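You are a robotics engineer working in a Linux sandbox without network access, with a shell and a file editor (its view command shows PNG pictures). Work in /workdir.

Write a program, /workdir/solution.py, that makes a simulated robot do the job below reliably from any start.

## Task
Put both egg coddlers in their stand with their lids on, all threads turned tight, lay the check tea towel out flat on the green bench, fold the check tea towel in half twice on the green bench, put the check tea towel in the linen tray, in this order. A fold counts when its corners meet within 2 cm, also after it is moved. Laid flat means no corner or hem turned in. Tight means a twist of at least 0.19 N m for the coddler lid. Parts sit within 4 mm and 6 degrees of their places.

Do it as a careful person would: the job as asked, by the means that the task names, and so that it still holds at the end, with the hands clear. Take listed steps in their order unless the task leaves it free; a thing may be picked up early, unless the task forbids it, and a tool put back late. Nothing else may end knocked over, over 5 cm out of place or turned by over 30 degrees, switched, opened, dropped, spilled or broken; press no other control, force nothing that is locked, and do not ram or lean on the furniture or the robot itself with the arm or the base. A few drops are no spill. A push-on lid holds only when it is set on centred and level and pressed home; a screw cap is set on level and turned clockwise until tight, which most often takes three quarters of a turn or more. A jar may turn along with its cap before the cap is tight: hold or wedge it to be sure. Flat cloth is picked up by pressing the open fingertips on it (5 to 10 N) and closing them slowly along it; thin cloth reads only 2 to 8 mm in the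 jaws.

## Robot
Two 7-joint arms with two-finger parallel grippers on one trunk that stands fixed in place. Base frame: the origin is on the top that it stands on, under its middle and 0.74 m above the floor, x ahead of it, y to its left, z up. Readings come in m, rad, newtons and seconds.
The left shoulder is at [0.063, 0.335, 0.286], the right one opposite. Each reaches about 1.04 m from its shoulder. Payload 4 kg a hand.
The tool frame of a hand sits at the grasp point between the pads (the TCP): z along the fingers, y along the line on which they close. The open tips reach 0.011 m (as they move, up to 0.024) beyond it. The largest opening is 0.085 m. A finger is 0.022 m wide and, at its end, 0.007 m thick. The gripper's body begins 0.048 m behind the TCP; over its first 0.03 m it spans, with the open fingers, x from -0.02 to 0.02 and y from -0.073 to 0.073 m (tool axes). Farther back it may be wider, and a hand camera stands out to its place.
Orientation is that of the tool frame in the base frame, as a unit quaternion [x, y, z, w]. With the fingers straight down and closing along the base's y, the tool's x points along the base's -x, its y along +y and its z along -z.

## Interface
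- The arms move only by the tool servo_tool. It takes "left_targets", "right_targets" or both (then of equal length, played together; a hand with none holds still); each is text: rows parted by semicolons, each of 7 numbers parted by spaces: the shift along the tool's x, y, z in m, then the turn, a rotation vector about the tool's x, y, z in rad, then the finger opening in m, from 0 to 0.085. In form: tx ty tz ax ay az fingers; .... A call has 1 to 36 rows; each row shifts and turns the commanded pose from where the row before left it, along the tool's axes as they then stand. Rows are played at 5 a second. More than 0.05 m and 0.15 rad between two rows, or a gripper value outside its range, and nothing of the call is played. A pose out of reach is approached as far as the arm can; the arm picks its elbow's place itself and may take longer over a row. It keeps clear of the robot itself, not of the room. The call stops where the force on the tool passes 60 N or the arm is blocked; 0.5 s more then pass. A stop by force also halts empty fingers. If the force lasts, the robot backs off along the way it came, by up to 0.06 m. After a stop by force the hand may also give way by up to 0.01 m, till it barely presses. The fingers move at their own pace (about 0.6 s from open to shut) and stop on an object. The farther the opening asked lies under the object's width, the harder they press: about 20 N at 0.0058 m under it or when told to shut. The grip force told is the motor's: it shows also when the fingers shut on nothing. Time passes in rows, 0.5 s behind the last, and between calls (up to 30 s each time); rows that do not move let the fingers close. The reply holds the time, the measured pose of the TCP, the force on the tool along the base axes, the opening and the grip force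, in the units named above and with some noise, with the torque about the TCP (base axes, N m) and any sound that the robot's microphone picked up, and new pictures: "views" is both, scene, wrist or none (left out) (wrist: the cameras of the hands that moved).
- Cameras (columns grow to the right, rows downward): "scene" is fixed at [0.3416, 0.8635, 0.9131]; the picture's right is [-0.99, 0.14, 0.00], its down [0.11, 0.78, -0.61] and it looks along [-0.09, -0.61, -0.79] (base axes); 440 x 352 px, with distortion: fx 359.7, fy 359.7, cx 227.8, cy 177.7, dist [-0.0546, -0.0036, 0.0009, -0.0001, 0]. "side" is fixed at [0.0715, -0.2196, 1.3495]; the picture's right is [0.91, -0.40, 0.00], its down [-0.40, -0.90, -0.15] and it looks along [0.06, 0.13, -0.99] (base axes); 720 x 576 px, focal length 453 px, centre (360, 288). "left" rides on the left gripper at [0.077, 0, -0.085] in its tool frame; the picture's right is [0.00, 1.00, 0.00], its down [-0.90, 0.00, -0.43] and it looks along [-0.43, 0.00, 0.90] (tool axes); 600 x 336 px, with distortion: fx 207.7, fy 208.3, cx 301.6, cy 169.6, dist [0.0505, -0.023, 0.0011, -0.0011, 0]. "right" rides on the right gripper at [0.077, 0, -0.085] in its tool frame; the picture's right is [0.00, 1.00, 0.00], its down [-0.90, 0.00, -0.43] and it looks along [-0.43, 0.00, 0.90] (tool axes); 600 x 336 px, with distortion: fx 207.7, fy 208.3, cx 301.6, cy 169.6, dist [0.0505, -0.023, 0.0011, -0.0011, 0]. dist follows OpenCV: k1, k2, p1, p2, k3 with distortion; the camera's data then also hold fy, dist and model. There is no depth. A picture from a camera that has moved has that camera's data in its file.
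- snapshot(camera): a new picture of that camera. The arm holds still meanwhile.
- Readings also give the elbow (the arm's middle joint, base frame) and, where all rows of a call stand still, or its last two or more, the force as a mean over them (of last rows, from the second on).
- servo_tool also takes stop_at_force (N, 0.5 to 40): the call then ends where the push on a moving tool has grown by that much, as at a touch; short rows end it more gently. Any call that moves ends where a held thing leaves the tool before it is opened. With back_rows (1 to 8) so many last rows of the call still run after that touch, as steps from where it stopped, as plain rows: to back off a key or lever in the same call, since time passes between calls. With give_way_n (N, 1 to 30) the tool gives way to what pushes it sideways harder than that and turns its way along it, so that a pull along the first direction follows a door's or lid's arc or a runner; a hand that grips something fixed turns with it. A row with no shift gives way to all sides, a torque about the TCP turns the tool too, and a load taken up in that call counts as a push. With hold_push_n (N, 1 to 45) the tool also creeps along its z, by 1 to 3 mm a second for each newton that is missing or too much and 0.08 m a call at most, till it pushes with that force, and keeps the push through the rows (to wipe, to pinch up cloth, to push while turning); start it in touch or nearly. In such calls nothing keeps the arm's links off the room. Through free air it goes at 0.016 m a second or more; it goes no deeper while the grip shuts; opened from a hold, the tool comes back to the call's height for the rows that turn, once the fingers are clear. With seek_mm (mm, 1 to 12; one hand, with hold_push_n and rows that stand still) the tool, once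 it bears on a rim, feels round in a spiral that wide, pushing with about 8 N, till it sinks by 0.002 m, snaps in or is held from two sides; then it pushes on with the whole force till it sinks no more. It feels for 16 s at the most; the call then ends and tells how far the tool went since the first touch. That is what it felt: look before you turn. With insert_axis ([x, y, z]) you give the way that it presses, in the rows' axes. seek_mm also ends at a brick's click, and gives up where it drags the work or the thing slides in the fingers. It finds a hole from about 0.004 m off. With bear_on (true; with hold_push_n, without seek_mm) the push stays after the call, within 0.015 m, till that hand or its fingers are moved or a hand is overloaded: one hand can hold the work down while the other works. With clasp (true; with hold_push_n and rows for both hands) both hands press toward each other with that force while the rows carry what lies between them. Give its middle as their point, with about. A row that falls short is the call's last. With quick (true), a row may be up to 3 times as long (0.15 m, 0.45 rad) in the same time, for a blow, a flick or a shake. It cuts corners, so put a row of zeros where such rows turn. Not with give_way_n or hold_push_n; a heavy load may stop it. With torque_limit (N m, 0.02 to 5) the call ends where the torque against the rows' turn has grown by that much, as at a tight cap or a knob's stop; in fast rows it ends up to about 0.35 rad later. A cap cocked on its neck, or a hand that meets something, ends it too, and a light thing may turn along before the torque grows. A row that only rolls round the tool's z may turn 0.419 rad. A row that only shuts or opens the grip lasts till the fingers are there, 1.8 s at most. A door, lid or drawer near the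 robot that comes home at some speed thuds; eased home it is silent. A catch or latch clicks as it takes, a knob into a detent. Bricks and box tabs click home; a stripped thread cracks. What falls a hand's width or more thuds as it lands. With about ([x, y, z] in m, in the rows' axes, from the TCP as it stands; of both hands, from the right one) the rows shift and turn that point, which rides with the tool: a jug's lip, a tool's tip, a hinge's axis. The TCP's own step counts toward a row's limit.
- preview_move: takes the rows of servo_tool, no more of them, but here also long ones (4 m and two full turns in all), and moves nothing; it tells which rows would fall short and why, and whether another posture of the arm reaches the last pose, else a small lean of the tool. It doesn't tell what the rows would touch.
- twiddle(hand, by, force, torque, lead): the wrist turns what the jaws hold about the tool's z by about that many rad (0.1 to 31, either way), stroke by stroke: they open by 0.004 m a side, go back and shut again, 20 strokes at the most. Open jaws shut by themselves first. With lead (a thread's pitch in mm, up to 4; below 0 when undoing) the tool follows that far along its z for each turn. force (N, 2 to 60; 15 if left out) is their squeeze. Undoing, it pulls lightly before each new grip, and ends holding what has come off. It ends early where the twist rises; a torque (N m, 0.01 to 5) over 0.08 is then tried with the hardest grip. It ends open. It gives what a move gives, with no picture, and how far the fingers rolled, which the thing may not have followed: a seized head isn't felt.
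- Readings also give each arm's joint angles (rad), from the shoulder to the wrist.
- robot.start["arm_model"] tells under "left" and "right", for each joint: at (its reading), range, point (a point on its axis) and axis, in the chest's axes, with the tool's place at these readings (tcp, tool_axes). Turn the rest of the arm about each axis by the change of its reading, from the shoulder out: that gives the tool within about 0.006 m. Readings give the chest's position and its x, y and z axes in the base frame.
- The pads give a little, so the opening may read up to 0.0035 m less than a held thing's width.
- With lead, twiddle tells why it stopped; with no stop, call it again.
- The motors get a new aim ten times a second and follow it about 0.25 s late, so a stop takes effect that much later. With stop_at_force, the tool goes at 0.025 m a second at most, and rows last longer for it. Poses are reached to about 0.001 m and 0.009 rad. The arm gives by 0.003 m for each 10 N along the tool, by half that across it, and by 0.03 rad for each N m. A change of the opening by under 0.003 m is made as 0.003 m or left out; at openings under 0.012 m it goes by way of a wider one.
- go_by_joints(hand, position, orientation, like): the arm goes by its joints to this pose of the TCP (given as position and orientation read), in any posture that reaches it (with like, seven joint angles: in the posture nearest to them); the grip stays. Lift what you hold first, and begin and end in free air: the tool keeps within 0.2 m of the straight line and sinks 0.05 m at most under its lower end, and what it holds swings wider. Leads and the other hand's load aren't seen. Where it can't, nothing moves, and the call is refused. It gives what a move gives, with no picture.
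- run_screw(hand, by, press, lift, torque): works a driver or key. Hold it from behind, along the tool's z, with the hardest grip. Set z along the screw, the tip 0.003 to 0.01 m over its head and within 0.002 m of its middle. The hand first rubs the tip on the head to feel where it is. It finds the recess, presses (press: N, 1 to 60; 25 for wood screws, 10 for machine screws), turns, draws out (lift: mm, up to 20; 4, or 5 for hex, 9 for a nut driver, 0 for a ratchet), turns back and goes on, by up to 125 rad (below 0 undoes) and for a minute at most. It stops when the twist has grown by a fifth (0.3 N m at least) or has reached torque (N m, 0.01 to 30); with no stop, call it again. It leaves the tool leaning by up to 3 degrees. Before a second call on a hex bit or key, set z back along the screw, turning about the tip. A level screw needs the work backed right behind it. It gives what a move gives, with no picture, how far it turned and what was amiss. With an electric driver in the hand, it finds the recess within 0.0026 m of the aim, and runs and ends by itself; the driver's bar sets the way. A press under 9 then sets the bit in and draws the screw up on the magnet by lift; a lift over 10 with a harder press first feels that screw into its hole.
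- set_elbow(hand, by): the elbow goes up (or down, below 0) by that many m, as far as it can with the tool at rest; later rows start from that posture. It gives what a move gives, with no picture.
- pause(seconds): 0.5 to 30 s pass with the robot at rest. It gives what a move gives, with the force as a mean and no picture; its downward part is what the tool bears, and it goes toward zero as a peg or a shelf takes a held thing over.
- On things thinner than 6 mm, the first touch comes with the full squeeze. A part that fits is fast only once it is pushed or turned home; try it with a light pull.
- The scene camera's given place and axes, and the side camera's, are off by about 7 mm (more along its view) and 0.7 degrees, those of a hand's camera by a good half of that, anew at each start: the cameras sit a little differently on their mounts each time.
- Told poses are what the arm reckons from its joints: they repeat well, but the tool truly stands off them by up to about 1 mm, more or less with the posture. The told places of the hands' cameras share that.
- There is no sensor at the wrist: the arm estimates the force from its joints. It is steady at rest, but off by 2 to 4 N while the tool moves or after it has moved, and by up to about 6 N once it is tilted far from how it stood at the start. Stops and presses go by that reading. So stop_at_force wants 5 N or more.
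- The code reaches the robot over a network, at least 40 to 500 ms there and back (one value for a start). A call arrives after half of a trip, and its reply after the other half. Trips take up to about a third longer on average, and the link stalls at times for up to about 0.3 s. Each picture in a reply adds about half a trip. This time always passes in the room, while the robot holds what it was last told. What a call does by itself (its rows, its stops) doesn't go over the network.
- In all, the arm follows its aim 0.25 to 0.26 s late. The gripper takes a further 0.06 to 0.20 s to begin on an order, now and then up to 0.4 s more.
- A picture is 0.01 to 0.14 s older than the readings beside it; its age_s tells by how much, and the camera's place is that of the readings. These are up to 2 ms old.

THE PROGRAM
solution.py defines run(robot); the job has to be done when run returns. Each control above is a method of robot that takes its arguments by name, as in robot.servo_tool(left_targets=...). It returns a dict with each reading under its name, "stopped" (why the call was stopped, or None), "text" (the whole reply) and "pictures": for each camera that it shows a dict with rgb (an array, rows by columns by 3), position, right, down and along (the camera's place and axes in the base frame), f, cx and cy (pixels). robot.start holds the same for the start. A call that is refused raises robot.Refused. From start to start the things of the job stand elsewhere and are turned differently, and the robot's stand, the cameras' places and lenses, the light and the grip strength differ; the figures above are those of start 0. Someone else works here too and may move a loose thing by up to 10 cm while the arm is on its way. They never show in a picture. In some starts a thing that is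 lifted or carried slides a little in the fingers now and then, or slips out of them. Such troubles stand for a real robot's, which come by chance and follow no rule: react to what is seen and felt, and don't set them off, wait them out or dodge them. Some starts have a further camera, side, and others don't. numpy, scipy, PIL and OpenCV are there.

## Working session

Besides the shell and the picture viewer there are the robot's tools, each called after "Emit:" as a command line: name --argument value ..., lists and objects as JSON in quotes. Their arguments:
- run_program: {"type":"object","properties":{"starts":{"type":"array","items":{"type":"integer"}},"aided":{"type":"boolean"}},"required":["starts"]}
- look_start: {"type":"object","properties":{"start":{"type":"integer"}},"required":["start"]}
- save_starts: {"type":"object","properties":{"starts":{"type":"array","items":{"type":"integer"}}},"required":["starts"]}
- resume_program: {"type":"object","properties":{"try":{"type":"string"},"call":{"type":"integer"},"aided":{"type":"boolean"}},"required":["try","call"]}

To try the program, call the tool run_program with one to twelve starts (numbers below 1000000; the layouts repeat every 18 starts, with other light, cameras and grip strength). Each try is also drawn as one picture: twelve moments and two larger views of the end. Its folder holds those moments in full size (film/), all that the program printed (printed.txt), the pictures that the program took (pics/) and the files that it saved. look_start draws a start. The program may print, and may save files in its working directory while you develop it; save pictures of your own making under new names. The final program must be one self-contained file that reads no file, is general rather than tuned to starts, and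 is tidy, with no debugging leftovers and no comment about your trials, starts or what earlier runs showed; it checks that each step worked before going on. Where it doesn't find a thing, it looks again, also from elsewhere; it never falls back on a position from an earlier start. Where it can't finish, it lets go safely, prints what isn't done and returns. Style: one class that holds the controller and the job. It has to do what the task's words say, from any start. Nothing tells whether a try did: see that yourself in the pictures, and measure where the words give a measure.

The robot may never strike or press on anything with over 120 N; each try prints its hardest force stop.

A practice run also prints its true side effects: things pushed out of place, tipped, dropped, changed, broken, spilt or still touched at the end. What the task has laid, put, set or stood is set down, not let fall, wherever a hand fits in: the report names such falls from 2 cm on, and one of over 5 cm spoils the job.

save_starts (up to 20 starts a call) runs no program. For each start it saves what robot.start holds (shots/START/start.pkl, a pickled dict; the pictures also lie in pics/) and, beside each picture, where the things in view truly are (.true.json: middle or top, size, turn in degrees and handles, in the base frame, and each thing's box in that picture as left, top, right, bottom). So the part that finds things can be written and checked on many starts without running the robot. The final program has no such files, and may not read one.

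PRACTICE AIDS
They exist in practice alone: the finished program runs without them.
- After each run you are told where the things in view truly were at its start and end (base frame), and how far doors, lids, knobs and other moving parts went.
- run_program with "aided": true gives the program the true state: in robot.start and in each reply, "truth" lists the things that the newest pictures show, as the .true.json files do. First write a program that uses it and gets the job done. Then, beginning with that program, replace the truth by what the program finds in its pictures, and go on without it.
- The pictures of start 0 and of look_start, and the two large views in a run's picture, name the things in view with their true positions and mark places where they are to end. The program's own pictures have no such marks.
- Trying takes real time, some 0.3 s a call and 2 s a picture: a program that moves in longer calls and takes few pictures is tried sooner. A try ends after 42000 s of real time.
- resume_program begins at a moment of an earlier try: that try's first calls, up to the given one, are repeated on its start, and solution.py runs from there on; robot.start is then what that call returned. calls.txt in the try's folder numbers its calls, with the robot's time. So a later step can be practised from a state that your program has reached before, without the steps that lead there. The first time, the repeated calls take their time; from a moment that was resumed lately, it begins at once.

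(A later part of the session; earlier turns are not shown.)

```bash
cd /workdir && cat src/20_camera.py
```

```text
    # ------------------------------------------------------------------ cameras

    def look(self, hand):
        """A new picture from this hand's camera."""
        picture = dict(self.call("snapshot", camera=hand)["pictures"][hand])
        picture.update(hand=hand, gaps={side: self.gap(side) for side in HANDS},
                       angles={side: np.array([self.now[side + "_joint angles"]]) for side in HANDS})
        return self.develop(picture)

    def develop(self, picture):
        """Add to a picture where the robot does not hide the view, and its colours against the bench's."""
        rgb = picture["rgb"].astype(np.float32)
        height, width = rgb.shape[:2]
        origin, rays = self.rays(picture, grid(1.5, height, 1.5, width, 4)[..., ::-1])
        balls = [self.arm_balls(side, picture["angles"][side], picture["gaps"][side])[0] for side in HANDS]
        for x, y, radius, top in MAST + tuple((*self.base[side], 0.05, 0.3) for side in HANDS):
            balls.append([(x, y, z, radius + 0.006) for z in np.arange(0.02, min(top, 0.6), radius * 0.8)])
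        balls = np.vstack(balls)
        offsets = balls[:, :3] - origin
        reach = norm(offsets) ** 2 - (balls[:, 3] + 0.003) ** 2
        hidden = (rays @ offsets[reach > 0.001].T > np.sqrt(reach[reach > 0.001])).any(-1)
        hidden = np.uint8(cv2.resize(np.float32(hidden), (width, height)) > 0.2)
        dark = np.uint8(cv2.blur(rgb.max(-1), (3, 3)) < 0.45 * np.percentile(rgb[..., 1], 75))
        hidden = cv2.dilate(hidden | dark & cv2.dilate(hidden, np.ones((41, 41))), np.ones((5, 5))) > 0
        level = np.log(cv2.GaussianBlur(rgb, (0, 0), 0.6) + 8)
        tint = level[..., ::2] - level[..., 1:2]
        clear = tint[~hidden][::5]
        green = np.median(clear[clear @ (0.6, 0.4) < np.percentile(clear @ (0.6, 0.4), 12)], axis=0)
        for _ in range(3):
            green = np.median(clear[norm(clear - green) < 0.09], axis=0)
        tint -= green
        pale, warm = tint @ np.float32([0.6, 0.8]), tint @ np.float32([0.8, -0.6])
        picture.update(seen=np.float32(~hidden), light=level[..., 1], pale=pale, warm=warm,
                       grey=np.clip(pale / 0.2, 0, 1) * np.clip((0.4 - warm) / 0.2, 0, 1),
                       brown=np.clip(warm / 0.7, 0, 1), tan=np.clip((warm - 0.5 * pale) / 0.3, 0, 1))
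        return picture

    def camera(self, picture):
        """The camera's place and axes, with the error of its mount taken out."""
        axes = np.array([picture["right"], picture["down"], picture["along"]]).T
        mount = self.mount[picture["hand"]]
        return picture["position"] + axes @ mount[:3], axes @ Rotation.from_rotvec(mount[3:]).as_matrix()

    def project(self, picture, points):
        """Pixels of points in the base frame; far outside the picture for what it cannot show."""
        origin, axes = self.camera(picture)
        local = (points - origin) @ axes
        x, y = np.moveaxis(local[..., :2] / np.maximum(local[..., 2:], 1e-3), -1, 0)
        k1, k2, p1, p2, k3 = picture.get("dist", [0] * 5)
        r2 = x * x + y * y
        bulge = 1 + r2 * (k1 + r2 * (k2 + r2 * k3))
        u = picture["cx"] + picture["f"] * (x * bulge + 2 * p1 * x * y + p2 * (r2 + 2 * x * x))
        v = picture["cy"] + picture.get("fy", picture["f"]) * (y * bulge + p1 * (r2 + 2 * y * y) + 2 * p2 * x * y)
        return np.where(r2[..., None] < 2.6, np.stack([u, v], -1), -99).astype(np.float32)

    def rays(self, picture, pixels):
        """The camera's place, and the unit directions in which these pixels look."""
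        lens = np.array([[picture["f"], 0, picture["cx"]], [0, picture.get("fy", picture["f"]), picture["cy"]],
                         [0, 0, 1]])
        flat = cv2.undistortPoints(np.float64(pixels).reshape(-1, 1, 2), lens, np.float64(picture.get("dist", [0] * 5)))
        origin, axes = self.camera(picture)
        rays = np.c_[flat[:, 0], np.ones(len(flat))] @ axes.T
        return origin, (rays / norm(rays)[:, None]).reshape(pixels.shape[:-1] + (3,))

    def from_above(self, picture, places, z, *layers):
        """Whether each of a grid of places at height z is in view, and the named layers there."""
        pixels = self.project(picture, np.dstack([places, np.full(places.shape[:2], z)]))
        return [sample(picture["seen"], pixels) > 0.99] + [sample(picture[layer], pixels) for layer in layers]

    def calibrate(self, pictures):
        """Find the error of a hand camera's mount from marks that several of its pictures show."""
        hand, cell, half, play = pictures[0]["hand"], 0.0015, 9, 12
        places = grid(0.1, 0.56, -0.4, 0.6, cell)
        views = [self.from_above(picture, places, 0.012, "light", "warm", "pale") for picture in pictures]
        whole = [cv2.erode(np.uint8(view[0]), np.ones((2 * half + 7,) * 2)) for view in views]
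        views = [np.dstack(view[1:]) for view in views]
        on_bench, tracks = self.inside_bench(places) > 0.02, []
        for first, view in enumerate(views):
            matt = cv2.dilate(np.uint8((view[..., 1] > 0.12) & (view[..., 2] > 0.17) & on_bench), np.ones((9, 9)))
            marks = cv2.goodFeaturesToTrack(view[..., 0].copy(), 60, 0.02, 7, mask=whole[first] & matt, blockSize=5)
            for column, row in np.int32([] if marks is None else marks[:, 0]):
                patch = view[row - half:row + half + 1, column - half:column + half + 1]
                track = np.full((len(views), 2), np.nan)
                for index, other in enumerate(views):
                    reach = half + play
                    if min(row, column) < reach or not whole[index][row, column]:
                        continue
                    window = other[row - reach:row + reach + 1, column - reach:column + reach + 1]
                    match = cv2.matchTemplate(window, patch, cv2.TM_CCOEFF_NORMED)
                    spot, score = summit(match)
                    if score > 0.8:
                        place = np.r_[places[row, column] + (spot - play) * cell, 0.012]
                        track[index] = self.project(pictures[index], place)
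                if np.isfinite(track[:, 0]).sum() > 1:
                    tracks.append(track)
        if len(tracks) < 20:
            raise RuntimeError(f"the {hand} camera shows too few marks to be calibrated")
        found = np.isfinite(tracks)[..., :1]
        tracks = np.where(found, tracks, 100.0)
        spread = np.repeat([0.003, 0.005], 3)

        def misfit(mount):
            self.mount[hand] = mount * spread
            origins, rays = zip(*(self.rays(picture, tracks[:, index]) for index, picture in enumerate(pictures)))
            origins, rays = np.array(origins), np.stack(rays, 1)
            across = (np.eye(3) - rays[..., None] * rays[..., None, :]) * found[..., None]
            points = np.linalg.solve(across.sum(1), (across @ origins[..., None]).sum(1))[:, None, :, 0]
            misses = (across @ (points - origins)[..., None])[..., 0] / norm(points - origins)[..., None]
            misses = misses[found[..., 0]].ravel() / 0.002
            return np.r_[np.sign(misses) * np.sqrt(np.log1p(misses ** 2)), 2 * mount]

        self.mount[hand] = optimize.least_squares(misfit, np.zeros(6)).x * spread

    @staticmethod
    def points(thing):
        return Rotation.from_rotvec([0, 0, thing["yaw"]]).apply(SHAPES[thing["kind"]]) + [*thing["at"], thing["z"]]

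    def contrast(self, picture, thing, state, offset):
        """How sharply the picture changes from thing to bench at each seen point of its outline."""
        pixels = self.project(picture, self.points(dict(thing, at=state[:2], yaw=state[2])))
        if pixels.min() == -99:
            return np.zeros(0)
        hull = cv2.convexHull(pixels)[:, 0]
        hull = np.vstack([hull, hull[:1]])
        along = np.r_[0, np.cumsum(norm(np.diff(hull, axis=0)))]
        rim = np.stack([np.interp(np.arange(72) / 72 * along[-1], along, line) for line in hull.T], -1)
        out = (np.roll(rim, -1, 0) - np.roll(rim, 1, 0))[:, ::-1] * [1, -1]
        sides = np.float32(rim + np.array([-offset, offset])[:, None, None] * out / (norm(out)[:, None] + 1e-9))
        inside, outside = sample(picture[LOOKS[thing["kind"]][0]], sides)
        return (inside - outside)[sample(picture["seen"], sides).min(0) > 0.99]

    def fit(self, thing, pictures, reach=0.006):
        """Move a thing's outline to where it fits the pictures best. Returns how well it does, up to 1."""
        free = 3 if thing["kind"] in ("stand", "tray") else 2
        state = np.r_[thing["at"], thing["yaw"]]
        scale = np.array([1, 1, 12])[:free]

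        def edges(values, offset):
            return np.concatenate([self.contrast(picture, thing, np.r_[values, state[free:]], offset)
                                   for picture in pictures])

        for offset, step in ((4, reach), (1.6, 0.002)):
            simplex = state[:free] + np.vstack([np.zeros(free), step * np.diag(scale)])
            state[:free] = optimize.minimize(lambda values: -np.sum(edges(values, offset)), state[:free],
                                             method="Nelder-Mead",
                                             options=dict(initial_simplex=simplex, xatol=1e-4, fatol=1)).x
        thing.update(at=state[:2].copy(), yaw=state[2])
        found = edges(state[:free], 2.5)
        return found.sum() / max(len(found), 50)

    # ------------------------------------------------------------------ finding things

    def mosaic(self, pictures, places, z, layer):
        """The mean of a layer over the pictures that show each place, and how many do."""
        seen, values = np.array([self.from_above(picture, places, z, layer) for picture in pictures]).swapaxes(0, 1)
        return (seen * values).sum(0) / np.maximum(seen.sum(0), 1), seen.sum(0)

    def measure_bench(self, pictures):
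        places = grid(0.26, 0.7, -0.8, 0.9, CELL)
        pale, count = self.mosaic(pictures, places, 0, "pale")
        bare = (np.hypot(pale, self.mosaic(pictures, places, 0, "warm")[0]) < 0.11) & (count > 0)
        bare = ndimage.binary_opening(bare, np.ones((9, 9)))
        front, ys = places[bare.sum(1) > 60, 0, 0].max() - 0.007, places[0, bare.any(0), 1]
        self.bench = {"back": front - BENCH_DEPTH, "front": front, "right": ys.min() + 0.008, "left": ys.max() - 0.008}

    def inside_bench(self, places):
        """How far these places lie inside the bench's edges."""
        x, y = places[..., 0], places[..., 1]
        return np.min([x - self.bench["back"], self.bench["front"] - x,
                       y - self.bench["right"], self.bench["left"] - y], axis=0)

    def search(self, kind, pictures, most):
        """Up to this many things of a kind that the pictures may show, each with its score."""
        places = grid(-0.3, 0.7, -0.8, 0.9, CELL)
        layer, z = LOOKS[kind]
        evidence = np.float32(self.mosaic(pictures, places, z, layer)[0] * (self.inside_bench(places) > 0.005))
        yaws = np.arange(0, np.pi, np.pi / 24) if kind in ("stand", "tray") else [0.0]
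        half = int(norm(SHAPES[kind][:, :2]).max() / CELL) + 6
        responses = []
        for yaw in yaws:
            inside = np.zeros((2 * half + 1,) * 2, np.uint8)
            outline = self.points(dict(kind=kind, at=(0, 0), z=0, yaw=yaw))[:, 1::-1] / CELL + half
            cv2.fillConvexPoly(inside, cv2.convexHull(np.int32(outline.round())), 1)
            ring = cv2.dilate(inside, np.ones((9, 9))) - cv2.dilate(inside, np.ones((3, 3)))
            responses.append(cv2.filter2D(evidence, -1, inside / inside.sum() - ring / ring.sum()))
        response, best_yaw = np.max(responses, axis=0), np.argmax(responses, axis=0)
        found = []
        while len(found) < most and response.max() > 0.12:
            index = np.unravel_index(np.argmax(response), response.shape)
            response[norm(places - places[index]) < 0.04] = 0
            thing = dict(kind=kind, at=places[index], z=0.0, yaw=yaws[best_yaw[index]])
            if kind in ("jar", "coddler") and any(norm(thing["at"] - well) < 0.02 for well in self.wells()):
                thing["z"] = WELL_FLOOR
            self.fit(thing, pictures)
            thing["score"] = self.likeness(thing, pictures)
            found.append(thing)
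        return found

    def likeness(self, thing, pictures):
        """High where the outline shows nearly all round. A dark middle is a jar's mouth, and no lid."""
        state = np.r_[thing["at"], thing["yaw"]]
        edges = np.concatenate([self.contrast(picture, thing, state, 2.5) for picture in pictures])
        if len(edges) < 20:
            return 0.0
        score = (edges.mean() + np.percentile(edges, 25)) / 2 * min(1, len(edges) / 72)
        if thing["kind"] in ("lid", "coddler"):
            top = body((0.012, BULK[thing["kind"]][0][1]), (0.055, 0)).reshape(2, -1, 3) + [*thing["at"], thing["z"]]
            shades = []
            for picture in pictures:
                pixels = self.project(picture, top)
                if sample(picture["seen"], pixels).mean() > 0.85:
                    shades.append(np.diff(np.median(sample(picture["light"], pixels), axis=1))[0])
            score -= 0.5 * max(0, np.mean(shades or [0]) - 0.3)
        return score

    def cloth_map(self, pictures, places):
        """Where the towel lies: the largest pale patch with red marks on it."""
        pale, warm = (self.mosaic(pictures, places, 0.008, layer)[0] for layer in ("pale", "warm"))
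        patches = ndimage.binary_opening((pale > 0.08) & (warm < pale + 0.12) & (self.inside_bench(places) > 0.005),
                                         iterations=round(0.012 / (places[1, 0, 0] - places[0, 0, 0])))
        return ndimage.binary_fill_holes(largest(patches, (pale > 0.15) & (warm > 0.08)))

    def sort_out(self, pictures):
        """Tell from the pictures where the stand, the tray, the towel and the coddlers' parts are."""
        places = grid(-0.3, 0.7, -0.8, 0.9, CELL)
        cloth = self.cloth_map(pictures, places)
        self.cloth = places[::2, ::2][cloth[::2, ::2]]
        self.things = self.settled + [thing for kind in ("tray", "stand")[:1 if self.settled else 2]
                                      for thing in self.search(kind, pictures, 1) if thing["score"] > 0.15]
        guesses = [thing for kind in ("jar", "lid", "coddler") for thing in self.search(kind, pictures, 7)]
        small = []
        for thing in sorted(guesses, key=lambda thing: -thing["score"]):
            if thing["score"] > 0.18 and all(norm(thing["at"] - one["at"]) > 0.045 for one in small + self.settled):
                small.append(thing)
        self.things += [thing for thing in small if thing["kind"] != "lid"][:2 - len(self.find("coddler"))]
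        self.things += [thing for thing in small if thing["kind"] == "lid"][:len(self.find("jar"))]

    def find(self, kind):
        return [thing for thing in self.things if thing["kind"] == kind]

    def wells(self):
        return [stand["at"] + side * WELL * heading(stand["yaw"]) for stand in self.find("stand") for side in (-1, 1)]

    def all_found(self):
        closed = len(self.find("coddler"))
        return ([len(self.find(kind)) for kind in ("stand", "tray", "jar", "lid")] == [1, 1, 2 - closed, 2 - closed]
                and len(self.cloth) > 0)

    def view_from(self, hand, poses):
        """Pictures from those of the poses that the hand can get to."""
        pictures = []
        for pose in poses:
            if self.travel(hand, np.r_[pose, 0], needed=False):
                pictures.append(self.look(hand))
        return pictures

    def get_ready(self):
        """Bring both arms into their working posture, and calibrate their cameras on the towel."""
        self.overview = []
        for hand in reversed(HANDS):
            self.unwind(hand, self.rest(hand))
            self.overview.append(self.look(hand))
        self.measure_bench(self.overview)
        places = grid(-0.3, 0.7, -0.8, 0.9, CELL)
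        cloth = self.cloth_map(self.overview, places)
        middle = places[cloth].mean(0) if cloth.any() else np.array([0.3, 0.0])
        for hand, first in zip(reversed(HANDS), self.overview):
            outward = bearing(middle - self.base[hand])
            pictures = [first]
            for turn, tilt, aside in ((-1.5, 0.45, 0.03), (0, -0.1, -0.02), (1.5, 0.45, 0.03), (0, 0.7, 0.12)):
                if self.travel(hand, self.viewpoints(middle, 0.2, outward + turn, tilt, aside), needed=False):
                    pictures.append(self.look(hand))
            self.calibrate(pictures)
            if hand == "right":
                self.park(hand)

    @staticmethod
    def viewpoints(place, height, yaw, tilt, short):
        """Poses of about this yaw, best first, whose TCP stays this far short of being above the place."""
        yaws = yaw + np.array([0, 0.3, -0.3, 0.6, -0.6])
        return stance(place - short * heading(yaws), height, yaws, tilt)

    def survey(self):
        """Find everything on the bench, from more and more sides till nothing is missing."""
        self.park("right")
        pictures = [self.look("right")]
        for poses in SURVEY:
            pictures += self.view_from("left", poses)
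            self.measure_bench(pictures + self.overview)
            self.sort_out(pictures)
            if self.all_found():
                return
        raise RuntimeError("some of the things cannot be found")

    def hide(self, picture, things):
        """Count the parts of a picture that show the floor, or these things, as unseen."""
        height, width = picture["seen"].shape
        origin, rays = self.rays(picture, grid(1.5, height, 1.5, width, 4)[..., ::-1])
        inside = self.inside_bench(origin + origin[2] * rays / np.maximum(-rays[..., 2:], 0.01))
        picture["seen"] *= cv2.resize(inside, (width, height)) > -0.006
        hidden = np.zeros((height, width), np.uint8)
        for thing in things:
            hull = cv2.convexHull(self.project(picture, self.points(thing)))
            if hull.min() > -99:
                cv2.fillConvexPoly(hidden, np.int32(hull), 1)
        picture["seen"] *= 1 - cv2.dilate(hidden, np.ones((7, 7)))

    def locate(self, thing, picture, held=None):
        """Sharpen a thing's place from a close picture. It has to be where it was thought to be."""
        self.hide(picture, [other for other in self.things + [held] if other and other["kind"] in BULK
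                            and norm(other["at"] - thing["at"]) > 0.02 and not (self.taken and other is self.taken[0])])
        seen = dict(thing)
        if self.fit(seen, [picture]) < 0.15 or norm(seen["at"] - thing["at"]) > 0.012:
            self.settled = [] if thing["kind"] == "stand" else self.settled
            raise RuntimeError(f"the {thing['kind']} is not where it was")
        thing.update(seen)
```

```bash
cd /workdir && cat src/30_coddlers.py src/40_seeing.py
```

```text
    # ------------------------------------------------------------------ the coddlers

    @staticmethod
    def cylinders(thing):
        """Upright cylinders that cover a thing."""
        at, kind = thing["at"], thing["kind"]
        if kind == "stand":
            return [(*(at + side * WELL * heading(thing["yaw"])), 0.038, 0.02) for side in (-1, 0, 1)]
        if kind == "tray":
            along, across = heading(thing["yaw"]), heading(thing["yaw"] + np.pi / 2)
            return [(*(at + a * along + b * across), 0.05, 0.03)
                    for a in np.linspace(-0.095, 0.095, 5) for b in np.linspace(-0.065, 0.065, 4)]
        z = thing["z"]
        return [(*at, radius, z + top) for radius, top in BULK[kind]]

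    @staticmethod
    def grips(kind, at, z, tilt):
        """Poses all round in which the pads meet a jar's belly or a lid's knob."""
        yaw = np.linspace(-np.pi, np.pi, 24, endpoint=False)
        width, tips = GRIPS[kind]
        pad = tip_reach(width) - 0.009
        height = z + tips + 0.009 * np.cos(tilt) + 0.011 * abs(np.sin(tilt))
        poses = stance(at, height, yaw, tilt)
        poses[:, :3] -= pad * tool_axes(poses)[..., 2]
        return poses

    def plan_carry(self, thing, to, z, onto=()):
        """The route to a grip on a thing that also lets the hand set it down at to, on height z."""
        kind, skip = thing["kind"], (thing, *onto)
        for tilt in (0, -0.3, 0.35, -0.45, 0.5, -0.6, 0.65, 0.8):
            takes, puts = self.grips(kind, thing["at"], thing["z"], tilt), self.grips(kind, to, z, tilt)
            there = self.routes("left", self.pose("left"), takes, 0.17)
            room = self.slack("left", there, GRIPS[kind][0] + 0.028, (thing,))
            room -= 0.002 * abs(there[:, -1, 3] - there[:, 0, 3]) * (room > 0.02)
            for best in np.argsort(-room)[:4]:
                if room[best] > 0.004:
                    angles = self.follow("left", there[best:best + 1])[0][0, -1]
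                    onward = self.routes("left", there[best, -1], puts, 0.17)
                    if self.slack("left", onward, GRIPS[kind][0] + 0.012, skip, angles).max() > 0.004:
                        return there[best]
        return None

    def take(self, thing, plan, centred=False):
        """Grip a thing after a look at it from close above. plan() gives the route to the grip."""
        width = GRIPS[thing["kind"]][0]
        path, expected = self.planned("left", plan), thing["at"]
        if path is None:
            raise RuntimeError(f"no grip on the {thing['kind']} is in reach")
        grip = path[-1].copy()
        self.go("left", np.vstack([path[:-5], raised(grip, 0.07)]), grip=OPEN)
        self.locate(dict(thing) if centred else thing, self.look("left"))
        grip[:2] += thing["at"] - expected
        self.go("left", raised(grip, 0.035), grip=width + 0.026)
        if self.move("left", grip, step=0.015, stop_at_force=14):
            raise RuntimeError(f"the hand met something beside the {thing['kind']}")
        self.shut_on(thing)
        self.taken = thing, grip

    def holds(self, thing):
        return abs(self.gap("left") - GRIPS[thing["kind"]][0]) < 0.004

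    def shut_on(self, thing):
        for _ in range(3):
            self.fingers("left", 0)
            if self.holds(thing):
                return
            self.note("gap off")
        raise RuntimeError(f"the grip on the {thing['kind']} failed")

    def bear(self, way, **options):
        """Move with a thing in the hand, which has to stay there."""
        stopped = self.move("left", way, **options)
        if not self.holds(self.taken[0]):
            raise RuntimeError(f"the {self.taken[0]['kind']} slipped out of the fingers")
        return stopped

    def low_route(self, puts, onto, short, extra):
        """A path to one of these poses on which the held thing keeps just clear of what is under it."""
        thing, here = self.taken[0], self.pose("left")
        stops = puts - stance(short * heading(puts[:, 3]))
        arcs = self.routes("left", here, stops, 0)[:, 2:-5]
        bulge = np.sin(np.linspace(0, np.pi, arcs.shape[1]))[:, None] * (arcs[..., :2] - self.base["left"])
        arcs = np.vstack([arcs + size * stance(bulge) for size in (0, -0.2, 0.2, 0.4)])
        ends = np.tile(puts, (4, 1))
        ends[:, 3] = arcs[:, -1, 3]
        paths = np.concatenate([arcs, blend(arcs[:, -1], ends, 3)], 1)
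        ground = np.array([c for one in self.things if one is not thing for c in self.cylinders(one)]
                          + [(*place, 0.01, 0.06) for place in self.cloth[::5]])
        middles = paths[..., :2] + 0.017 * tool_axes(paths)[..., :2, 2]
        under = np.where(norm(middles[..., None, :] - ground[:, :2]) < ground[:, 2] + 0.04, ground[:, 3] + 0.013, 0.008)
        ramps = norm(middles[:, None] - middles[:, :, None])
        foot = (under.max(-1)[:, None] - np.maximum(ramps - 0.015, 0)).max(-1) + extra
        paths[..., 2] = foot + self.grips(thing["kind"], (0, 0), 0, here[4])[0, 2]
        paths = np.concatenate([paths, blend(paths[:, -1], ends, 3)], 1)
        room = self.slack("left", paths, GRIPS[thing["kind"]][0] + 0.014, (thing, onto))
        room = np.minimum(room, self.inside_bench(paths).min(1))
        effort = foot.mean(1) + 0.002 * abs(paths[:, -1, 3] - paths[:, 0, 3])
        best = np.argmax(np.where(room > 0, np.minimum(room, 0.02) - effort, -1))
        return paths[best] if room[best] > 0 else None

    def carry(self, place, z, onto=None):
        """Bring the held thing above place(), on top of onto. Returns the pose that sets it down."""
        thing, expected = self.taken[0], place()
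        puts = self.grips(thing["kind"], expected, z, self.pose("left")[4])
        options = ((short, extra) for extra in (0, 0.03, 0.07) for short in ((0.06, 0) if onto else (0,)))
        path = next((path for path in (self.low_route(puts, onto, *option) for option in options)
                     if path is not None), None)
        if path is None:
            raise RuntimeError(f"there is no way to carry the {thing['kind']}")
        self.bear(path[:-6], step=0.02)
        shift = np.zeros(6)
        if onto:
            here = self.pose("left")
            level = self.grips(thing["kind"], (0, 0), 0, here[4])[0, 2]
            self.locate(onto, self.look("left"), dict(thing, at=here[:2], z=here[2] - level))
            shift[:2] = place() - expected
        self.bear(path[-6:-3] + shift, step=0.02)
        return path[-1] + shift

    def set_down(self, pose):
        """Lower the held thing till it stands at this pose. Where it meets a rim, feel round for the way in."""
        along, across = heading(pose[3]), heading(pose[3] + np.pi / 2)
        for ahead, aside in FEEL:
            there = pose + stance(ahead * along + aside * across)
            self.bear([at_height(self.pose("left"), pose[2] + 0.018), raised(there, 0.018)], step=0.02)
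            self.bear(raised(there, -0.012), step=0.004, stop_at_force=6)
            if self.pose("left")[2] - pose[2] > 0.003:
                self.note("rim %.4f" % (self.pose("left")[2] - pose[2]))
                self.roll("left", [0] * 5, 0, hold_push_n=9)
            high = self.pose("left")[2] - pose[2]
            self.note("set down %.4f" % high)
            if high < -0.009:
                break
            if high < 0.003:
                return
        raise RuntimeError(f"the {self.taken[0]['kind']} does not go into its place")

    def let_go(self):
        self.fingers("left", min(self.gap("left") + 0.014, OPEN))
        self.taken = None
        self.move("left", raised(self.pose("left"), 0.06))

    def screwing_room(self, thing, at):
        """Room for the upright hand to turn either way on a coddler at this place."""
        middle = self.grips("coddler", at, 0, 0)[0]
        middle[3] = bearing(at - self.base["left"])
        sweeps = blend(middle, middle + stance((0, 0), 0, (SWEEP / 2, -SWEEP / 2)), 12)
        return self.slack("left", sweeps, 0.05, (thing,), self.elbow_up("left", middle)).min()

    def work_place(self, jar):
        """Where a lid can be screwed on this jar: where it stands, or else the nearest free place."""
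        places = np.vstack([jar["at"], grid(0.0, 0.6, -0.1, 0.8, 0.02).reshape(-1, 2)])
        others = np.array([c for thing in self.things if thing is not jar for c in self.cylinders(thing)])
        free = np.min([(norm(places[:, None] - others[:, :2]) - others[:, 2]).min(1), self.inside_bench(places),
                       norm(places[:, None] - self.cloth).min(1), norm(places - self.base["left"]) - 0.23], axis=0)
        free[0] += 0.03
        fit = (free > 0.07) & (norm(places - self.base["left"]) < 0.55)
        for place in sorted(places[fit], key=lambda place: norm(place - jar["at"]))[:20]:
            if self.screwing_room(jar, place) > 0.005:
                return place
        raise RuntimeError("there is no free place to screw a lid on")

    def make_room_to_screw(self, jar):
        place = self.work_place(jar)
        if norm(place - jar["at"]) > 0:
            self.take(jar, lambda: self.plan_carry(jar, place, 0))
            self.set_down(self.carry(lambda: place, 0))
            jar.update(at=place, z=0.0)
            self.let_go()

    def put_lid_on(self, jar, lid):
        """Set a lid on the jar's collar. The two count as one coddler from then on."""
        self.take(lid, lambda: self.plan_carry(lid, jar["at"], LID_RESTS, (jar,)))
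        self.set_down(self.carry(lambda: jar["at"], LID_RESTS, jar))
        self.things = [thing for thing in self.things if thing is not lid]
        jar["kind"] = "coddler"
        self.let_go()

    def regrip(self, coddler, turns):
        """Let go of the knob and grip it again after each of these turns. Crossed grips centre it."""
        grip = self.grips("coddler", self.pose("left")[:2], 0.004, 0)[0]
        for turn in turns:
            grip[3] = self.pose("left")[3]
            self.fingers("left", 0.05)
            self.move("left", grip)
            steps = int(abs(turn) / 0.38) + 1
            self.roll("left", [-turn / steps] * steps, 0.05)
            self.shut_on(coddler)
        coddler["at"] = self.pose("left")[:2]

    def screw_stroke(self, sweep, push):
        """Turn the lid under a push that keeps the jar from turning. Returns the hand's last height."""
        self.roll("left", [0] * 5, 0, hold_push_n=push)
        stopped = self.roll("left", [0.3] * round(sweep / 0.3), 0, hold_push_n=push)
        self.note("turned")
        height = self.pose("left")[2]
        self.roll("left", [0] * 4, 0, hold_push_n=4)
        return np.nan if stopped else height

    def screw_lid(self, coddler):
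        """Turn the lid till it is down on its seat and a further stroke takes it no deeper."""
        def plan():
            pose = self.grips("coddler", coddler["at"], 0.006, 0)[0]
            pose[3] = outward + SWEEP / 2 - np.pi / 2
            return self.pick_route("left", pose[None], 0.16, 0.05, (coddler,))

        outward = bearing(coddler["at"] - self.base["left"])
        self.take(coddler, plan, centred=True)
        self.taken = None
        self.regrip(coddler, [np.pi / 2])
        self.screw_stroke(SWEEP, 20)
        heights = [1.0]
        for sweep in [SWEEP] + [SWEEP / 2] * 6:
            back = sweep - SWEEP / 2 - wrap(self.pose("left")[3] - outward)
            self.regrip(coddler, [back - np.pi / 2, np.pi / 2])
            heights.append(self.screw_stroke(sweep, 43))
            if heights[-1] < SEATED and np.nanmin(heights[:-1]) - heights[-1] < 0.0004:
                self.regrip(coddler, [np.pi / 2, np.pi / 2])
                self.note("centred")
                self.let_go()
                return
        raise RuntimeError("a lid does not go tight")

    def put_in_stand(self, coddler):
        stand = self.find("stand")[0]
        free = [index for index, well in enumerate(self.wells())
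                if all(norm(one["at"] - well) > 0.02 for one in self.find("coddler"))]
        index = min(free, key=lambda index: norm(self.wells()[index] - self.base["left"]))
        self.take(coddler, lambda: self.plan_carry(coddler, self.wells()[index], WELL_FLOOR), centred=True)
        self.set_down(self.carry(lambda: self.wells()[index], WELL_FLOOR, stand))
        coddler.update(at=self.wells()[index], z=WELL_FLOOR)
        self.settled = [stand] + [one for one in self.find("coddler") if one["z"] > 0]
        self.let_go()

    def coddler_step(self):
        """Do the next thing that the coddlers need. Returns False if there is nothing left to do."""
        loose = [one for one in self.find("coddler") if one["z"] == 0]
        if loose:
            self.make_room_to_screw(loose[0])
            self.screw_lid(loose[0])
            self.put_in_stand(loose[0])
        elif self.find("jar"):
            jar = max(self.find("jar"), key=lambda thing: norm(thing["at"] - self.base["left"]))
            self.make_room_to_screw(jar)
            self.put_lid_on(jar, min(self.find("lid"), key=lambda thing: norm(thing["at"] - jar["at"])))
        else:
            return False
        return True

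    def put_back(self):
        """After a mishap: set what is in the hand back where it came from, and get clear."""
        if self.taken and self.holds(self.taken[0]):
            here, grip = self.pose("left"), self.taken[1]
            if norm(here[:2] - grip[:2]) > 0.01:
                path = self.low_route(grip[None], None, 0, 0)
                self.move("left", self.routes("left", here, grip, 0.2)[:-1] if path is None else path[:-1], step=0.02)
            self.move("left", raised(grip, -0.012), step=0.004, stop_at_force=6)
        self.taken = None
        self.fingers("left", min(self.gap("left") + 0.014, OPEN))
        here = self.pose("left")
        self.move("left", at_height(here, max(here[2], 0.17)))

    def do_coddlers(self):
        for _ in range(10):
            try:
                self.survey()
                while self.coddler_step():
                    pass
                return
            except RuntimeError as trouble:
                print(f"Trying again: {trouble}.")
                self.put_back()
        raise RuntimeError("the coddlers keep going wrong")

    # ------------------------------------------------------------------ seeing the towel

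    def map_towel(self, pictures, z=0.002):
        """Map where the towel lies, and how red it is there."""
        places = grid(0.0, self.bench["front"], -0.7, 0.7, FINE)
        views = np.array([self.from_above(picture, places, z, "pale", "warm") for picture in pictures])
        ranges = np.array([norm(places - picture["position"][:2]) for picture in pictures]) - views[:, 0]
        seen, pale, warm = np.take_along_axis(views * views[:, :1], ranges.argmin(0)[None, None], 0)[0]
        red = (warm > 0.3) & (pale > 0.6 * warm)
        cloth = ndimage.binary_closing((pale > 0.085) & ((warm < 0.5 * pale + 0.17) | red), iterations=2)
        solid = ndimage.binary_opening(cloth & (self.inside_bench(places) > 0.003), np.ones((7, 7)))
        solid = ndimage.binary_dilation(largest(solid, (pale > 0.12) & (warm > 0.04)), iterations=6, mask=cloth)
        self.towel = dict(origin=places[0, 0], cloth=np.float32(ndimage.binary_fill_holes(solid)),
                          warm=np.float32(warm), seen=np.float32(seen))
        self.cloth = places[::4, ::4][self.towel["cloth"][::4, ::4] > 0]

    def towel_at(self, layer, places):
        cells = np.moveaxis(places - self.towel["origin"], -1, 0) / FINE
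        return ndimage.map_coordinates(self.towel[layer], cells, order=1)

    def extent(self, places, direction, most=0.05):
        """How far the cloth goes on from these places."""
        line = places[..., None, :] + np.arange(0, most, 0.001)[:, None] * direction[..., None, :]
        return 0.001 * np.cumprod(self.towel_at("cloth", line) > 0.5, -1).sum(-1)

    def rim(self):
        """Points 4 mm apart round the towel, with the cloth on their left."""
        contours = cv2.findContours(np.uint8(self.towel["cloth"]), cv2.RETR_EXTERNAL, cv2.CHAIN_APPROX_NONE)[0]
        rim = self.towel["origin"] + FINE * max(contours, key=cv2.contourArea)[:, 0, ::-1]
        rim = ndimage.gaussian_filter1d(rim, 1, axis=0, mode="wrap")
        along = np.cumsum(norm(rim - np.roll(rim, 1, 0)))
        return np.stack([np.interp(np.arange(0, along[-1], 0.004), along, line, period=along[-1]) for line in rim.T], -1)

    def hems(self):
        """Nearly straight pieces of the rim that run along the pattern: their points, and which ends are corners."""
        xx, xy, yy = (ndimage.gaussian_filter(self.towel["warm"], 1.5, order) for order in ((2, 0), (1, 1), (0, 2)))
        inner = ndimage.binary_erosion(self.towel["cloth"], iterations=4)
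        self.towel["weave"] = ndimage.gaussian_filter(inner * (xx - yy + 2j * xy) ** 2, 7)
        rim = self.rim()
        count, onward = len(rim), unit(np.roll(rim, -3, 0) - np.roll(rim, 3, 0))
        weave = np.angle(self.towel_at("weave", rim + 0.012 * leftward(onward)))
        beyond = rim - 0.005 * leftward(onward)
        good = ((abs(wrap(4 * bearing(onward) - weave)) < 0.75) & (self.inside_bench(beyond) > 0.002)
                & (self.towel_at("seen", beyond) > 0.5) & (self.extent(rim + 0.004 * leftward(onward), leftward(onward)) > 0.03))
        steps = np.arange(1, min(count // 2, 125))
        ends = (np.arange(count)[:, None] + steps) % count
        chords = rim[ends] - rim[:, None]
        firm = ndimage.binary_opening(np.tile(good, 3), np.ones(6))[count:-count]
        poor = 0.004 * np.cumsum(~firm[ends], 1)
        fits = (firm[:, None] & firm[ends] & (0.004 * steps < 1.03 * norm(chords) + 0.012) & (poor < 0.3 * norm(chords))
                & ((unit(chords) * onward[:, None]).sum(-1) > 0.955) & ((unit(chords) * onward[ends]).sum(-1) > 0.955))
        scores, hems = np.where(fits, norm(chords) - 0.5 * poor, 0), []
        while scores.max() > 0.1:
            first, step = np.unravel_index(np.argmax(scores), scores.shape)
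            piece = (first + np.arange(step + 2)) % count
            corners = []
            for end, sense in ((piece[0], -1), (piece[-1], 1)):
                side = (end + sense * np.arange(7, 13)) % count
                corners.append(good[side].mean() > 0.6 and sense * (onward[side] @ leftward(onward[end])).mean() > 0.9)
            hems.append((rim[piece], corners))
            scores[np.isin(np.arange(count), piece)] = 0
            scores[np.cumsum(np.isin(ends, piece), 1) > 0] = 0
        return hems

    def outline(self):
        """Corners of the four straight sides that fit the towel, and how far its edge strays from them.

        They run from the near right corner to the far right, the far left and the near left one.
        What juts over the bench's edge is not seen, but follows from the sides.
        """
        rim, edge = self.rim(), self.bench["front"] - 0.006
        rim = rim[rim[:, 0] < edge]
        turn = wrap(4 * np.radians(cv2.minAreaRect(np.float32(1000 * rim))[2])) / 4
        normals, offsets = [], []
        for outward in heading(turn + np.pi / 2 * np.arange(-2, 2)):
            along, out = rim @ leftward(outward), rim @ outward
            side = (out > out.max() - 0.03) & (along > along.min() + 0.03) & (along < along.max() - 0.03)
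            slope, offset = np.polyfit(along[side], out[side], 1) if side.sum() > 5 else (0, out.max())
            normals.append(outward - slope * leftward(outward))
            offsets.append(offset + FINE / 2)
        normals, offsets = np.array(normals), np.array(offsets)
        corners = np.array([np.linalg.solve(normals[[i, i - 3]], offsets[[i, i - 3]]) for i in range(4)])
        if corners[1, 0] > edge > corners[2, 0] + 0.015:
            corners[1] = corners[0] + corners[2] - corners[3]
        stray = max(abs((rim @ normals.T - offsets).max(1)).max(), *norm(rim[:, None] - corners[corners[:, 0] < edge]).min(0))
        return corners, stray
```

```bash
cd /workdir && cat src/45_cloth.py
```

```text
    # ------------------------------------------------------------------ handling cloth with two hands

    def together(self, ways, step=0.03, **options):
        """Move the hands through their poses in step with each other, starting and ending gently."""
        for _ in range(4):
            rows = self.paced(ways, step, ease=True)
            stopped = self.play(rows, **options)
            if not stopped or "held thing" not in stopped:
                break
            done = np.argmin(sum(norm(path[:, :3] - self.pose(hand)[:3]) for hand, path in rows.items()))
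            ways = {hand: path[done:] for hand, path in rows.items()}
        if stopped and not options:
            raise RuntimeError(f"the hands were held up: {stopped}")

    def shared_room(self, paths, gap, skip=(), angles=None):
        """The least room for each pair of paths that the hands follow at the same time."""
        angles = angles or dict.fromkeys(HANDS)
        courses = {hand: self.follow(hand, paths[hand], angles[hand])[0] for hand in HANDS}
        return np.min([self.slack(hand, paths[hand], gap, skip, angles[hand], courses[other])
                       for hand, other in (HANDS, HANDS[::-1])], axis=0)

    def feasible(self, paths, gap, skip=()):
        """Whether the hands can follow these two paths together, starting with their elbows up."""
        angles = {hand: self.elbow_up(hand, path[0])[None] for hand, path in paths.items()}
        return self.shared_room({hand: path[None] for hand, path in paths.items()}, gap, skip, angles)[0] > 0

    def fly_both(self, goals, grip):
        """Take both empty hands through the air to their goals at once. False if no free way is found."""
        for count, over in ((1, 0.14), (40, 0.14), (40, 0.09)):
            paths = {hand: self.routes(hand, self.pose(hand), np.tile(goals[hand], (count, 1)), over, True)
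                     for hand in HANDS}
            room = self.shared_room(paths, grip)
            best = np.argmax(np.minimum(room, 0.008))
            if room[best] > 0:
                self.play(self.paced({hand: paths[hand][best] for hand in HANDS}), dict.fromkeys(HANDS, grip))
                return all(norm(self.pose(hand)[:3] - goals[hand][:3]) < 0.012 for hand in HANDS)
        return False

    def travel_both(self, goals, grip):
        """Bring both hands to their goals, if need be by way of a fresh posture."""
        if all(norm(self.pose(hand)[:3] - goals[hand][:3]) < 0.003 for hand in HANDS) and self.grip["left"] == grip:
            return
        for hand in HANDS:
            self.lift_elbow(hand, 0.05)
        if not self.fly_both(goals, grip):
            aside = {hand: self.rest(hand) for hand in HANDS}
            for hand in HANDS:
                aside[hand][3] = np.clip(self.twist(hand, self.pose(hand)), -2, 2)
            if not self.fly_both(aside, grip):
                self.play(self.paced({hand: at_height(self.pose(hand), max(self.pose(hand)[2], 0.2)) for hand in HANDS}))
            for hand in HANDS:
                ready = self.rest(hand)
                ready[3] = np.clip(self.twist(hand, goals[hand]), -2.4, 2.4)
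                self.unwind(hand, ready)
            if not self.fly_both(goals, grip):
                raise RuntimeError("the hands find no free way")

    def lean(self, hand, tips, partner):
        """Poses that put the fingertips at these, leaning no further than it takes to give the wrist room."""
        leans = grid(-0.7, 0.71, -0.7, 0.71, 0.05).reshape(-1, 2)
        poses = np.repeat(tips[:, None], len(leans), 1)
        poses[..., 4:] += leans
        along = tool_axes(poses)[..., 2]
        poses[..., :3] -= TIP * along
        poses[..., 2] += abs(np.sin(poses[..., 4:])) @ (0.011, 0.007)
        wrists = poses[..., :3] - TO_WRIST * along
        out = norm(wrists[..., :2] - self.base[hand])
        lacks = (0.26 - out, np.hypot(out, wrists[..., 2] - SHOULDER) - 0.69, 0.17 - norm(wrists[..., :2]),
                 (0.17 - norm(wrists[..., :2] - partner[:, None])) / 2)
        strains = np.maximum(lacks, 0).sum(0) + norm(leans * (0.08, 0.1)) + 10 * abs(leans[:, 1]) * (tips[:, 2:3] == 0)
        picks = [np.argmin(strains[0])]
        for strain in strains[1:]:
            picks.append(np.argmin(strain + 0.15 * norm(leans - leans[picks[-1]]) ** 2))
        return poses[np.arange(len(poses)), picks]

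    def share_of(self, hand, stations, swivel, slant=0.0):
        """A hand's path, four poses from station to station, while it is turned by swivel against the pair.

        A station is (x, y, z, turn, apart) of the middle between the fingertips; at turn 0 the hands are abreast.
        """
        stations = np.column_stack([stations, *np.broadcast_arrays(swivel, slant, stations[:, 0])[:2]])
        states, side = np.vstack([stations[0], *blend(stations[:-1], stations[1:], 4)]), np.sign(self.base[hand][1])
        aside = side * states[:, 4:5] / 2 * leftward(heading(states[:, 3]))
        tips = stance(states[:, :2] + aside, states[:, 2], states[:, 3] + states[:, 5])
        tips[:, 5] = -side * states[:, 6]
        return self.lean(hand, tips, states[:, :2] - aside)

    @staticmethod
    def station(places, z=0.0):
        """The station of fingertips at these two places (left, right)."""
        line = places[0] - places[1]
        return np.r_[places.mean(0), z, wrap(bearing(line) - np.pi / 2), norm(line)]

    def plan_pair(self, places, closings, stations, skip=(), rise=(0, 0, 0.06)):
        """Paths that lift two pinches (left, right) to the first station, such that the others can follow."""
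        first = self.station(places)
        lift = np.array([first, first + np.r_[rise, 0, 0], stations[0]])
        ups, downs = {}, {}
        for hand, closing, flips in zip(HANDS, closings, ([0, 0, 1, 1], [0, 1, 0, 1])):
            swivels = bearing(closing) - first[3] + np.array([0.5, -0.5]) * np.pi
            squared = swivels - wrap(4 * swivels) / 4
            ups[hand] = np.array([self.share_of(hand, lift, (a, a, b)) for a, b in zip(swivels, squared)])[flips]
            downs[hand] = np.array([self.share_of(hand, stations, b) for b in squared])[flips]
        room, twist = np.inf, 0
        for paths in (ups, downs):
            angles = {hand: np.array([self.elbow_up(hand, path[0]) for path in paths[hand]]) for hand in HANDS}
            room = np.minimum(room, self.shared_room(paths, 0.02, skip, angles))
            twist += sum(abs(self.twist(hand, paths[hand])).max(1) for hand in HANDS)
        best = np.argmax(np.minimum(room, 0.012) - 0.0005 * twist * (room > 0.004))
        self.note("room %s twist %s" % (room, twist))
        return {hand: ups[hand][best] for hand in HANDS} if room[best] > 0 else None

    def pinching(self):
        return all(self.gap(hand) > 0.0012 for hand in HANDS)

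    def apart(self):
        """The distance between the fingertips of the two hands."""
        left, right = (self.pose(hand)[:3] + TIP * tool_axes(self.pose(hand))[:, 2] for hand in HANDS)
        return norm(left - right)

    def hover(self, paths, gap):
        """Bring the hands above the starts of their paths, with the elbows up."""
        self.travel_both({hand: raised(path[0], 0.06) for hand, path in paths.items()}, gap)
        for hand in HANDS:
            self.lift_elbow(hand, 0.02)

    def press_along(self, rows, gaps, push, height=0.0):
        """Set the fingertips down, at this height, and keep them pressed on through the rows."""
        self.together({hand: raised(path[0], np.array([0.04, height + 0.001])) for hand, path in rows.items()}, 0.025)
        self.play({hand: raised(path, self.pose(hand)[2] - path[0, 2]) for hand, path in rows.items()},
                  dict.fromkeys(HANDS, gaps), hold_push_n=push)
        self.note("pressed")

    def pinch(self, paths, width, push=13, inward=np.zeros(2), step=0.0):
        """Take the cloth at the start of the paths.

        Tips that both stand on the cloth gather its top layer, and under a hard push the next one too. To scoop
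        up all layers at an edge, one tip waits on the cloth while the other, lower by step, comes inward.
        """
        gaps = np.r_[[width] * 4, np.linspace(width, 0, int(width / 0.0035) + 1), 0, 0]
        rolls = np.minimum(step / (gaps + 0.007), 0.2)
        rows = {}
        for hand, path in paths.items():
            rows[hand] = path[0] - stance(np.outer(gaps / 2 + TIP * rolls, inward))
            rows[hand][:, 5] = rolls * (leftward(heading(path[0, 3])) @ inward)
        self.press_along(rows, gaps, push, step / 2)

    def nip(self, hand, pose):
        """Take a corner that juts over the bench's edge by its faces: one finger goes under it and lifts it."""
        rows = np.array([(0.05, 0.02, 0.066), (0.049, -0.007, 0.066), (0.047, -0.036, 0.066), (0.025, -0.036, 0.066),
                         (0.004, -0.036, 0.066), (0.004, -0.024, 0.066), (0.004, -0.012, 0.066), (0.004, 0, 0.066)]
                        + [(gap / 15, 0, gap) for gap in (0.055, 0.044, 0.033, 0.022, 0.011, 0, 0, 0)])
        gaps, axes, side = rows[:, 2], tool_axes(pose), np.sign(pose[5])
        path = pose - stance(np.outer(rows[:, 0], side * leftward(heading(pose[3]))), -rows[:, 1])
        path[:, :3] += np.outer(TIP - tip_reach(gaps), axes[:, 2]) - np.outer(gaps / 2, side * axes[:, 1])
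        self.go(hand, path[0], grip=gaps[0], step=0.025)
        if self.play({hand: path[:5]}, stop_at_force=14):
            raise RuntimeError("a finger met the bench's edge")
        self.play({hand: path[5:]}, {hand: gaps[5:]})
        self.note("nipped")

    def lift_off(self):
        backs = {hand: self.pose(hand) - np.r_[0.04 * tool_axes(self.pose(hand))[:, 2], 0, 0, 0] for hand in HANDS}
        self.play(self.paced({hand: raised(back, np.array([0, 0.05])) for hand, back in backs.items()}, 0.02))

    def release(self):
        poses = {hand: np.tile(self.pose(hand), (4, 1)) for hand in HANDS}
        self.play(poses, dict.fromkeys(HANDS, [0.008, 0.016, 0.024, 0.024]))
        self.lift_off()

    def stretch(self):
        """Move the hands apart till the cloth that hangs between them is taut."""
        more = (LONG - 0.032 - self.apart()) / 2
        if more > 0.004:
            self.together({hand: self.pose(hand) + stance((0, side * more)) for hand, side in zip(HANDS, (1, -1))},
                          0.008, stop_at_force=7)

    def hang(self, paths, stretch=False, width=0.035, **grip):
        """Pinch the cloth and lift it along the paths. If a hand loses it, it is put back, and this is False."""
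        self.hover(paths, width)
        self.pinch(paths, width, **grip)
        done = 1
        while self.pinching() and done < 9:
            self.together({hand: path[done:done + 4] for hand, path in paths.items()}, 0.03 if done > 1 else 0.02)
            done += 4
        if stretch and self.pinching():
            self.stretch()
        self.misses = 0 if self.pinching() else self.misses + 1
        if self.misses:
            self.together({hand: raised(path[done - 1::-1], 0.004) for hand, path in paths.items()})
            self.release()
        return not self.misses

    def lay(self, stations):
        """Carry the hanging cloth through the stations and let go of it."""
        for hand in HANDS:
            self.lift_elbow(hand, 0.02)
        self.together({hand: self.share_of(hand, stations, self.pose(hand)[3] - stations[0, 3]) for hand in HANDS})
        self.note("laid")
        self.release()

    def drag(self, places, goals, push=8, slow=1):
        """Slide the cloth over the bench with closed fingertips. False if that is out of reach."""
        stations = np.array([self.station(pair, 0.001) for pair in blend(places, goals, 2 * slow).swapaxes(0, 1)])
        stations = np.vstack([self.station(places, 0.001), stations])
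        for swivel in (0, -np.pi / 2, np.pi / 2):
            paths = {hand: self.share_of(hand, stations, side * swivel) for hand, side in zip(HANDS, (1, -1))}
            if self.feasible(paths, 0):
                pace = np.clip(np.arange(-4, 8 * slow + 2), 0, 8 * slow)
                self.hover(paths, 0)
                self.press_along({hand: path[pace] for hand, path in paths.items()}, np.zeros(len(pace)), push)
                self.lift_off()
                return True
        return False

    def fetch(self):
        """With one hand, pick the towel up by its middle, wherever it lies, and put it in the lane."""
        depth = ndimage.distance_transform_edt(self.towel["cloth"])
        spots = self.towel["origin"] + FINE * self.chance.choice(np.argwhere(depth >= 0.6 * depth.max()), 12)
        hand = HANDS[int(spots[:, 1].mean() < 0)]
        self.park(HANDS[hand == "left"])
        self.travel(hand, stance(spots, 0.11, bearing(spots - self.base[hand]) + np.linspace(0, 1.5, 12)), grip=0.05)
        self.move(hand, at_height(self.pose(hand), 0.015), step=0.01, stop_at_force=6)
        self.roll(hand, 0, np.r_[[0.05] * 4, np.linspace(0.05, 0, 12), 0, 0], hold_push_n=13)
        over = stance((self.bench["front"] - 0.1, self.lane), 0.3)
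        over[3] = bearing(over[:2] - self.base[hand])
        self.move(hand, self.routes(hand, self.pose(hand), over, 0.36), step=0.03)
        self.put_cloth_down()

    def put_cloth_down(self):
        """Lower the hands that are shut to the bench, well inside its edge, and open them there."""
        lows = {hand: at_height(self.pose(hand), 0.06) for hand in HANDS if self.grip[hand] == 0}
        if lows:
            back = max(0, max(low[0] for low in lows.values()) - self.bench["front"] + 0.2)
            for hand, low in lows.items():
                lows[hand] = np.array([at_height(low, max(self.pose(hand)[2], 0.1)), low - stance((back, 0))])
            self.play(self.paced(lows, 0.03))
            for hand in lows:
                self.fingers(hand, 0.03)
                self.move(hand, raised(self.pose(hand), 0.1))
```

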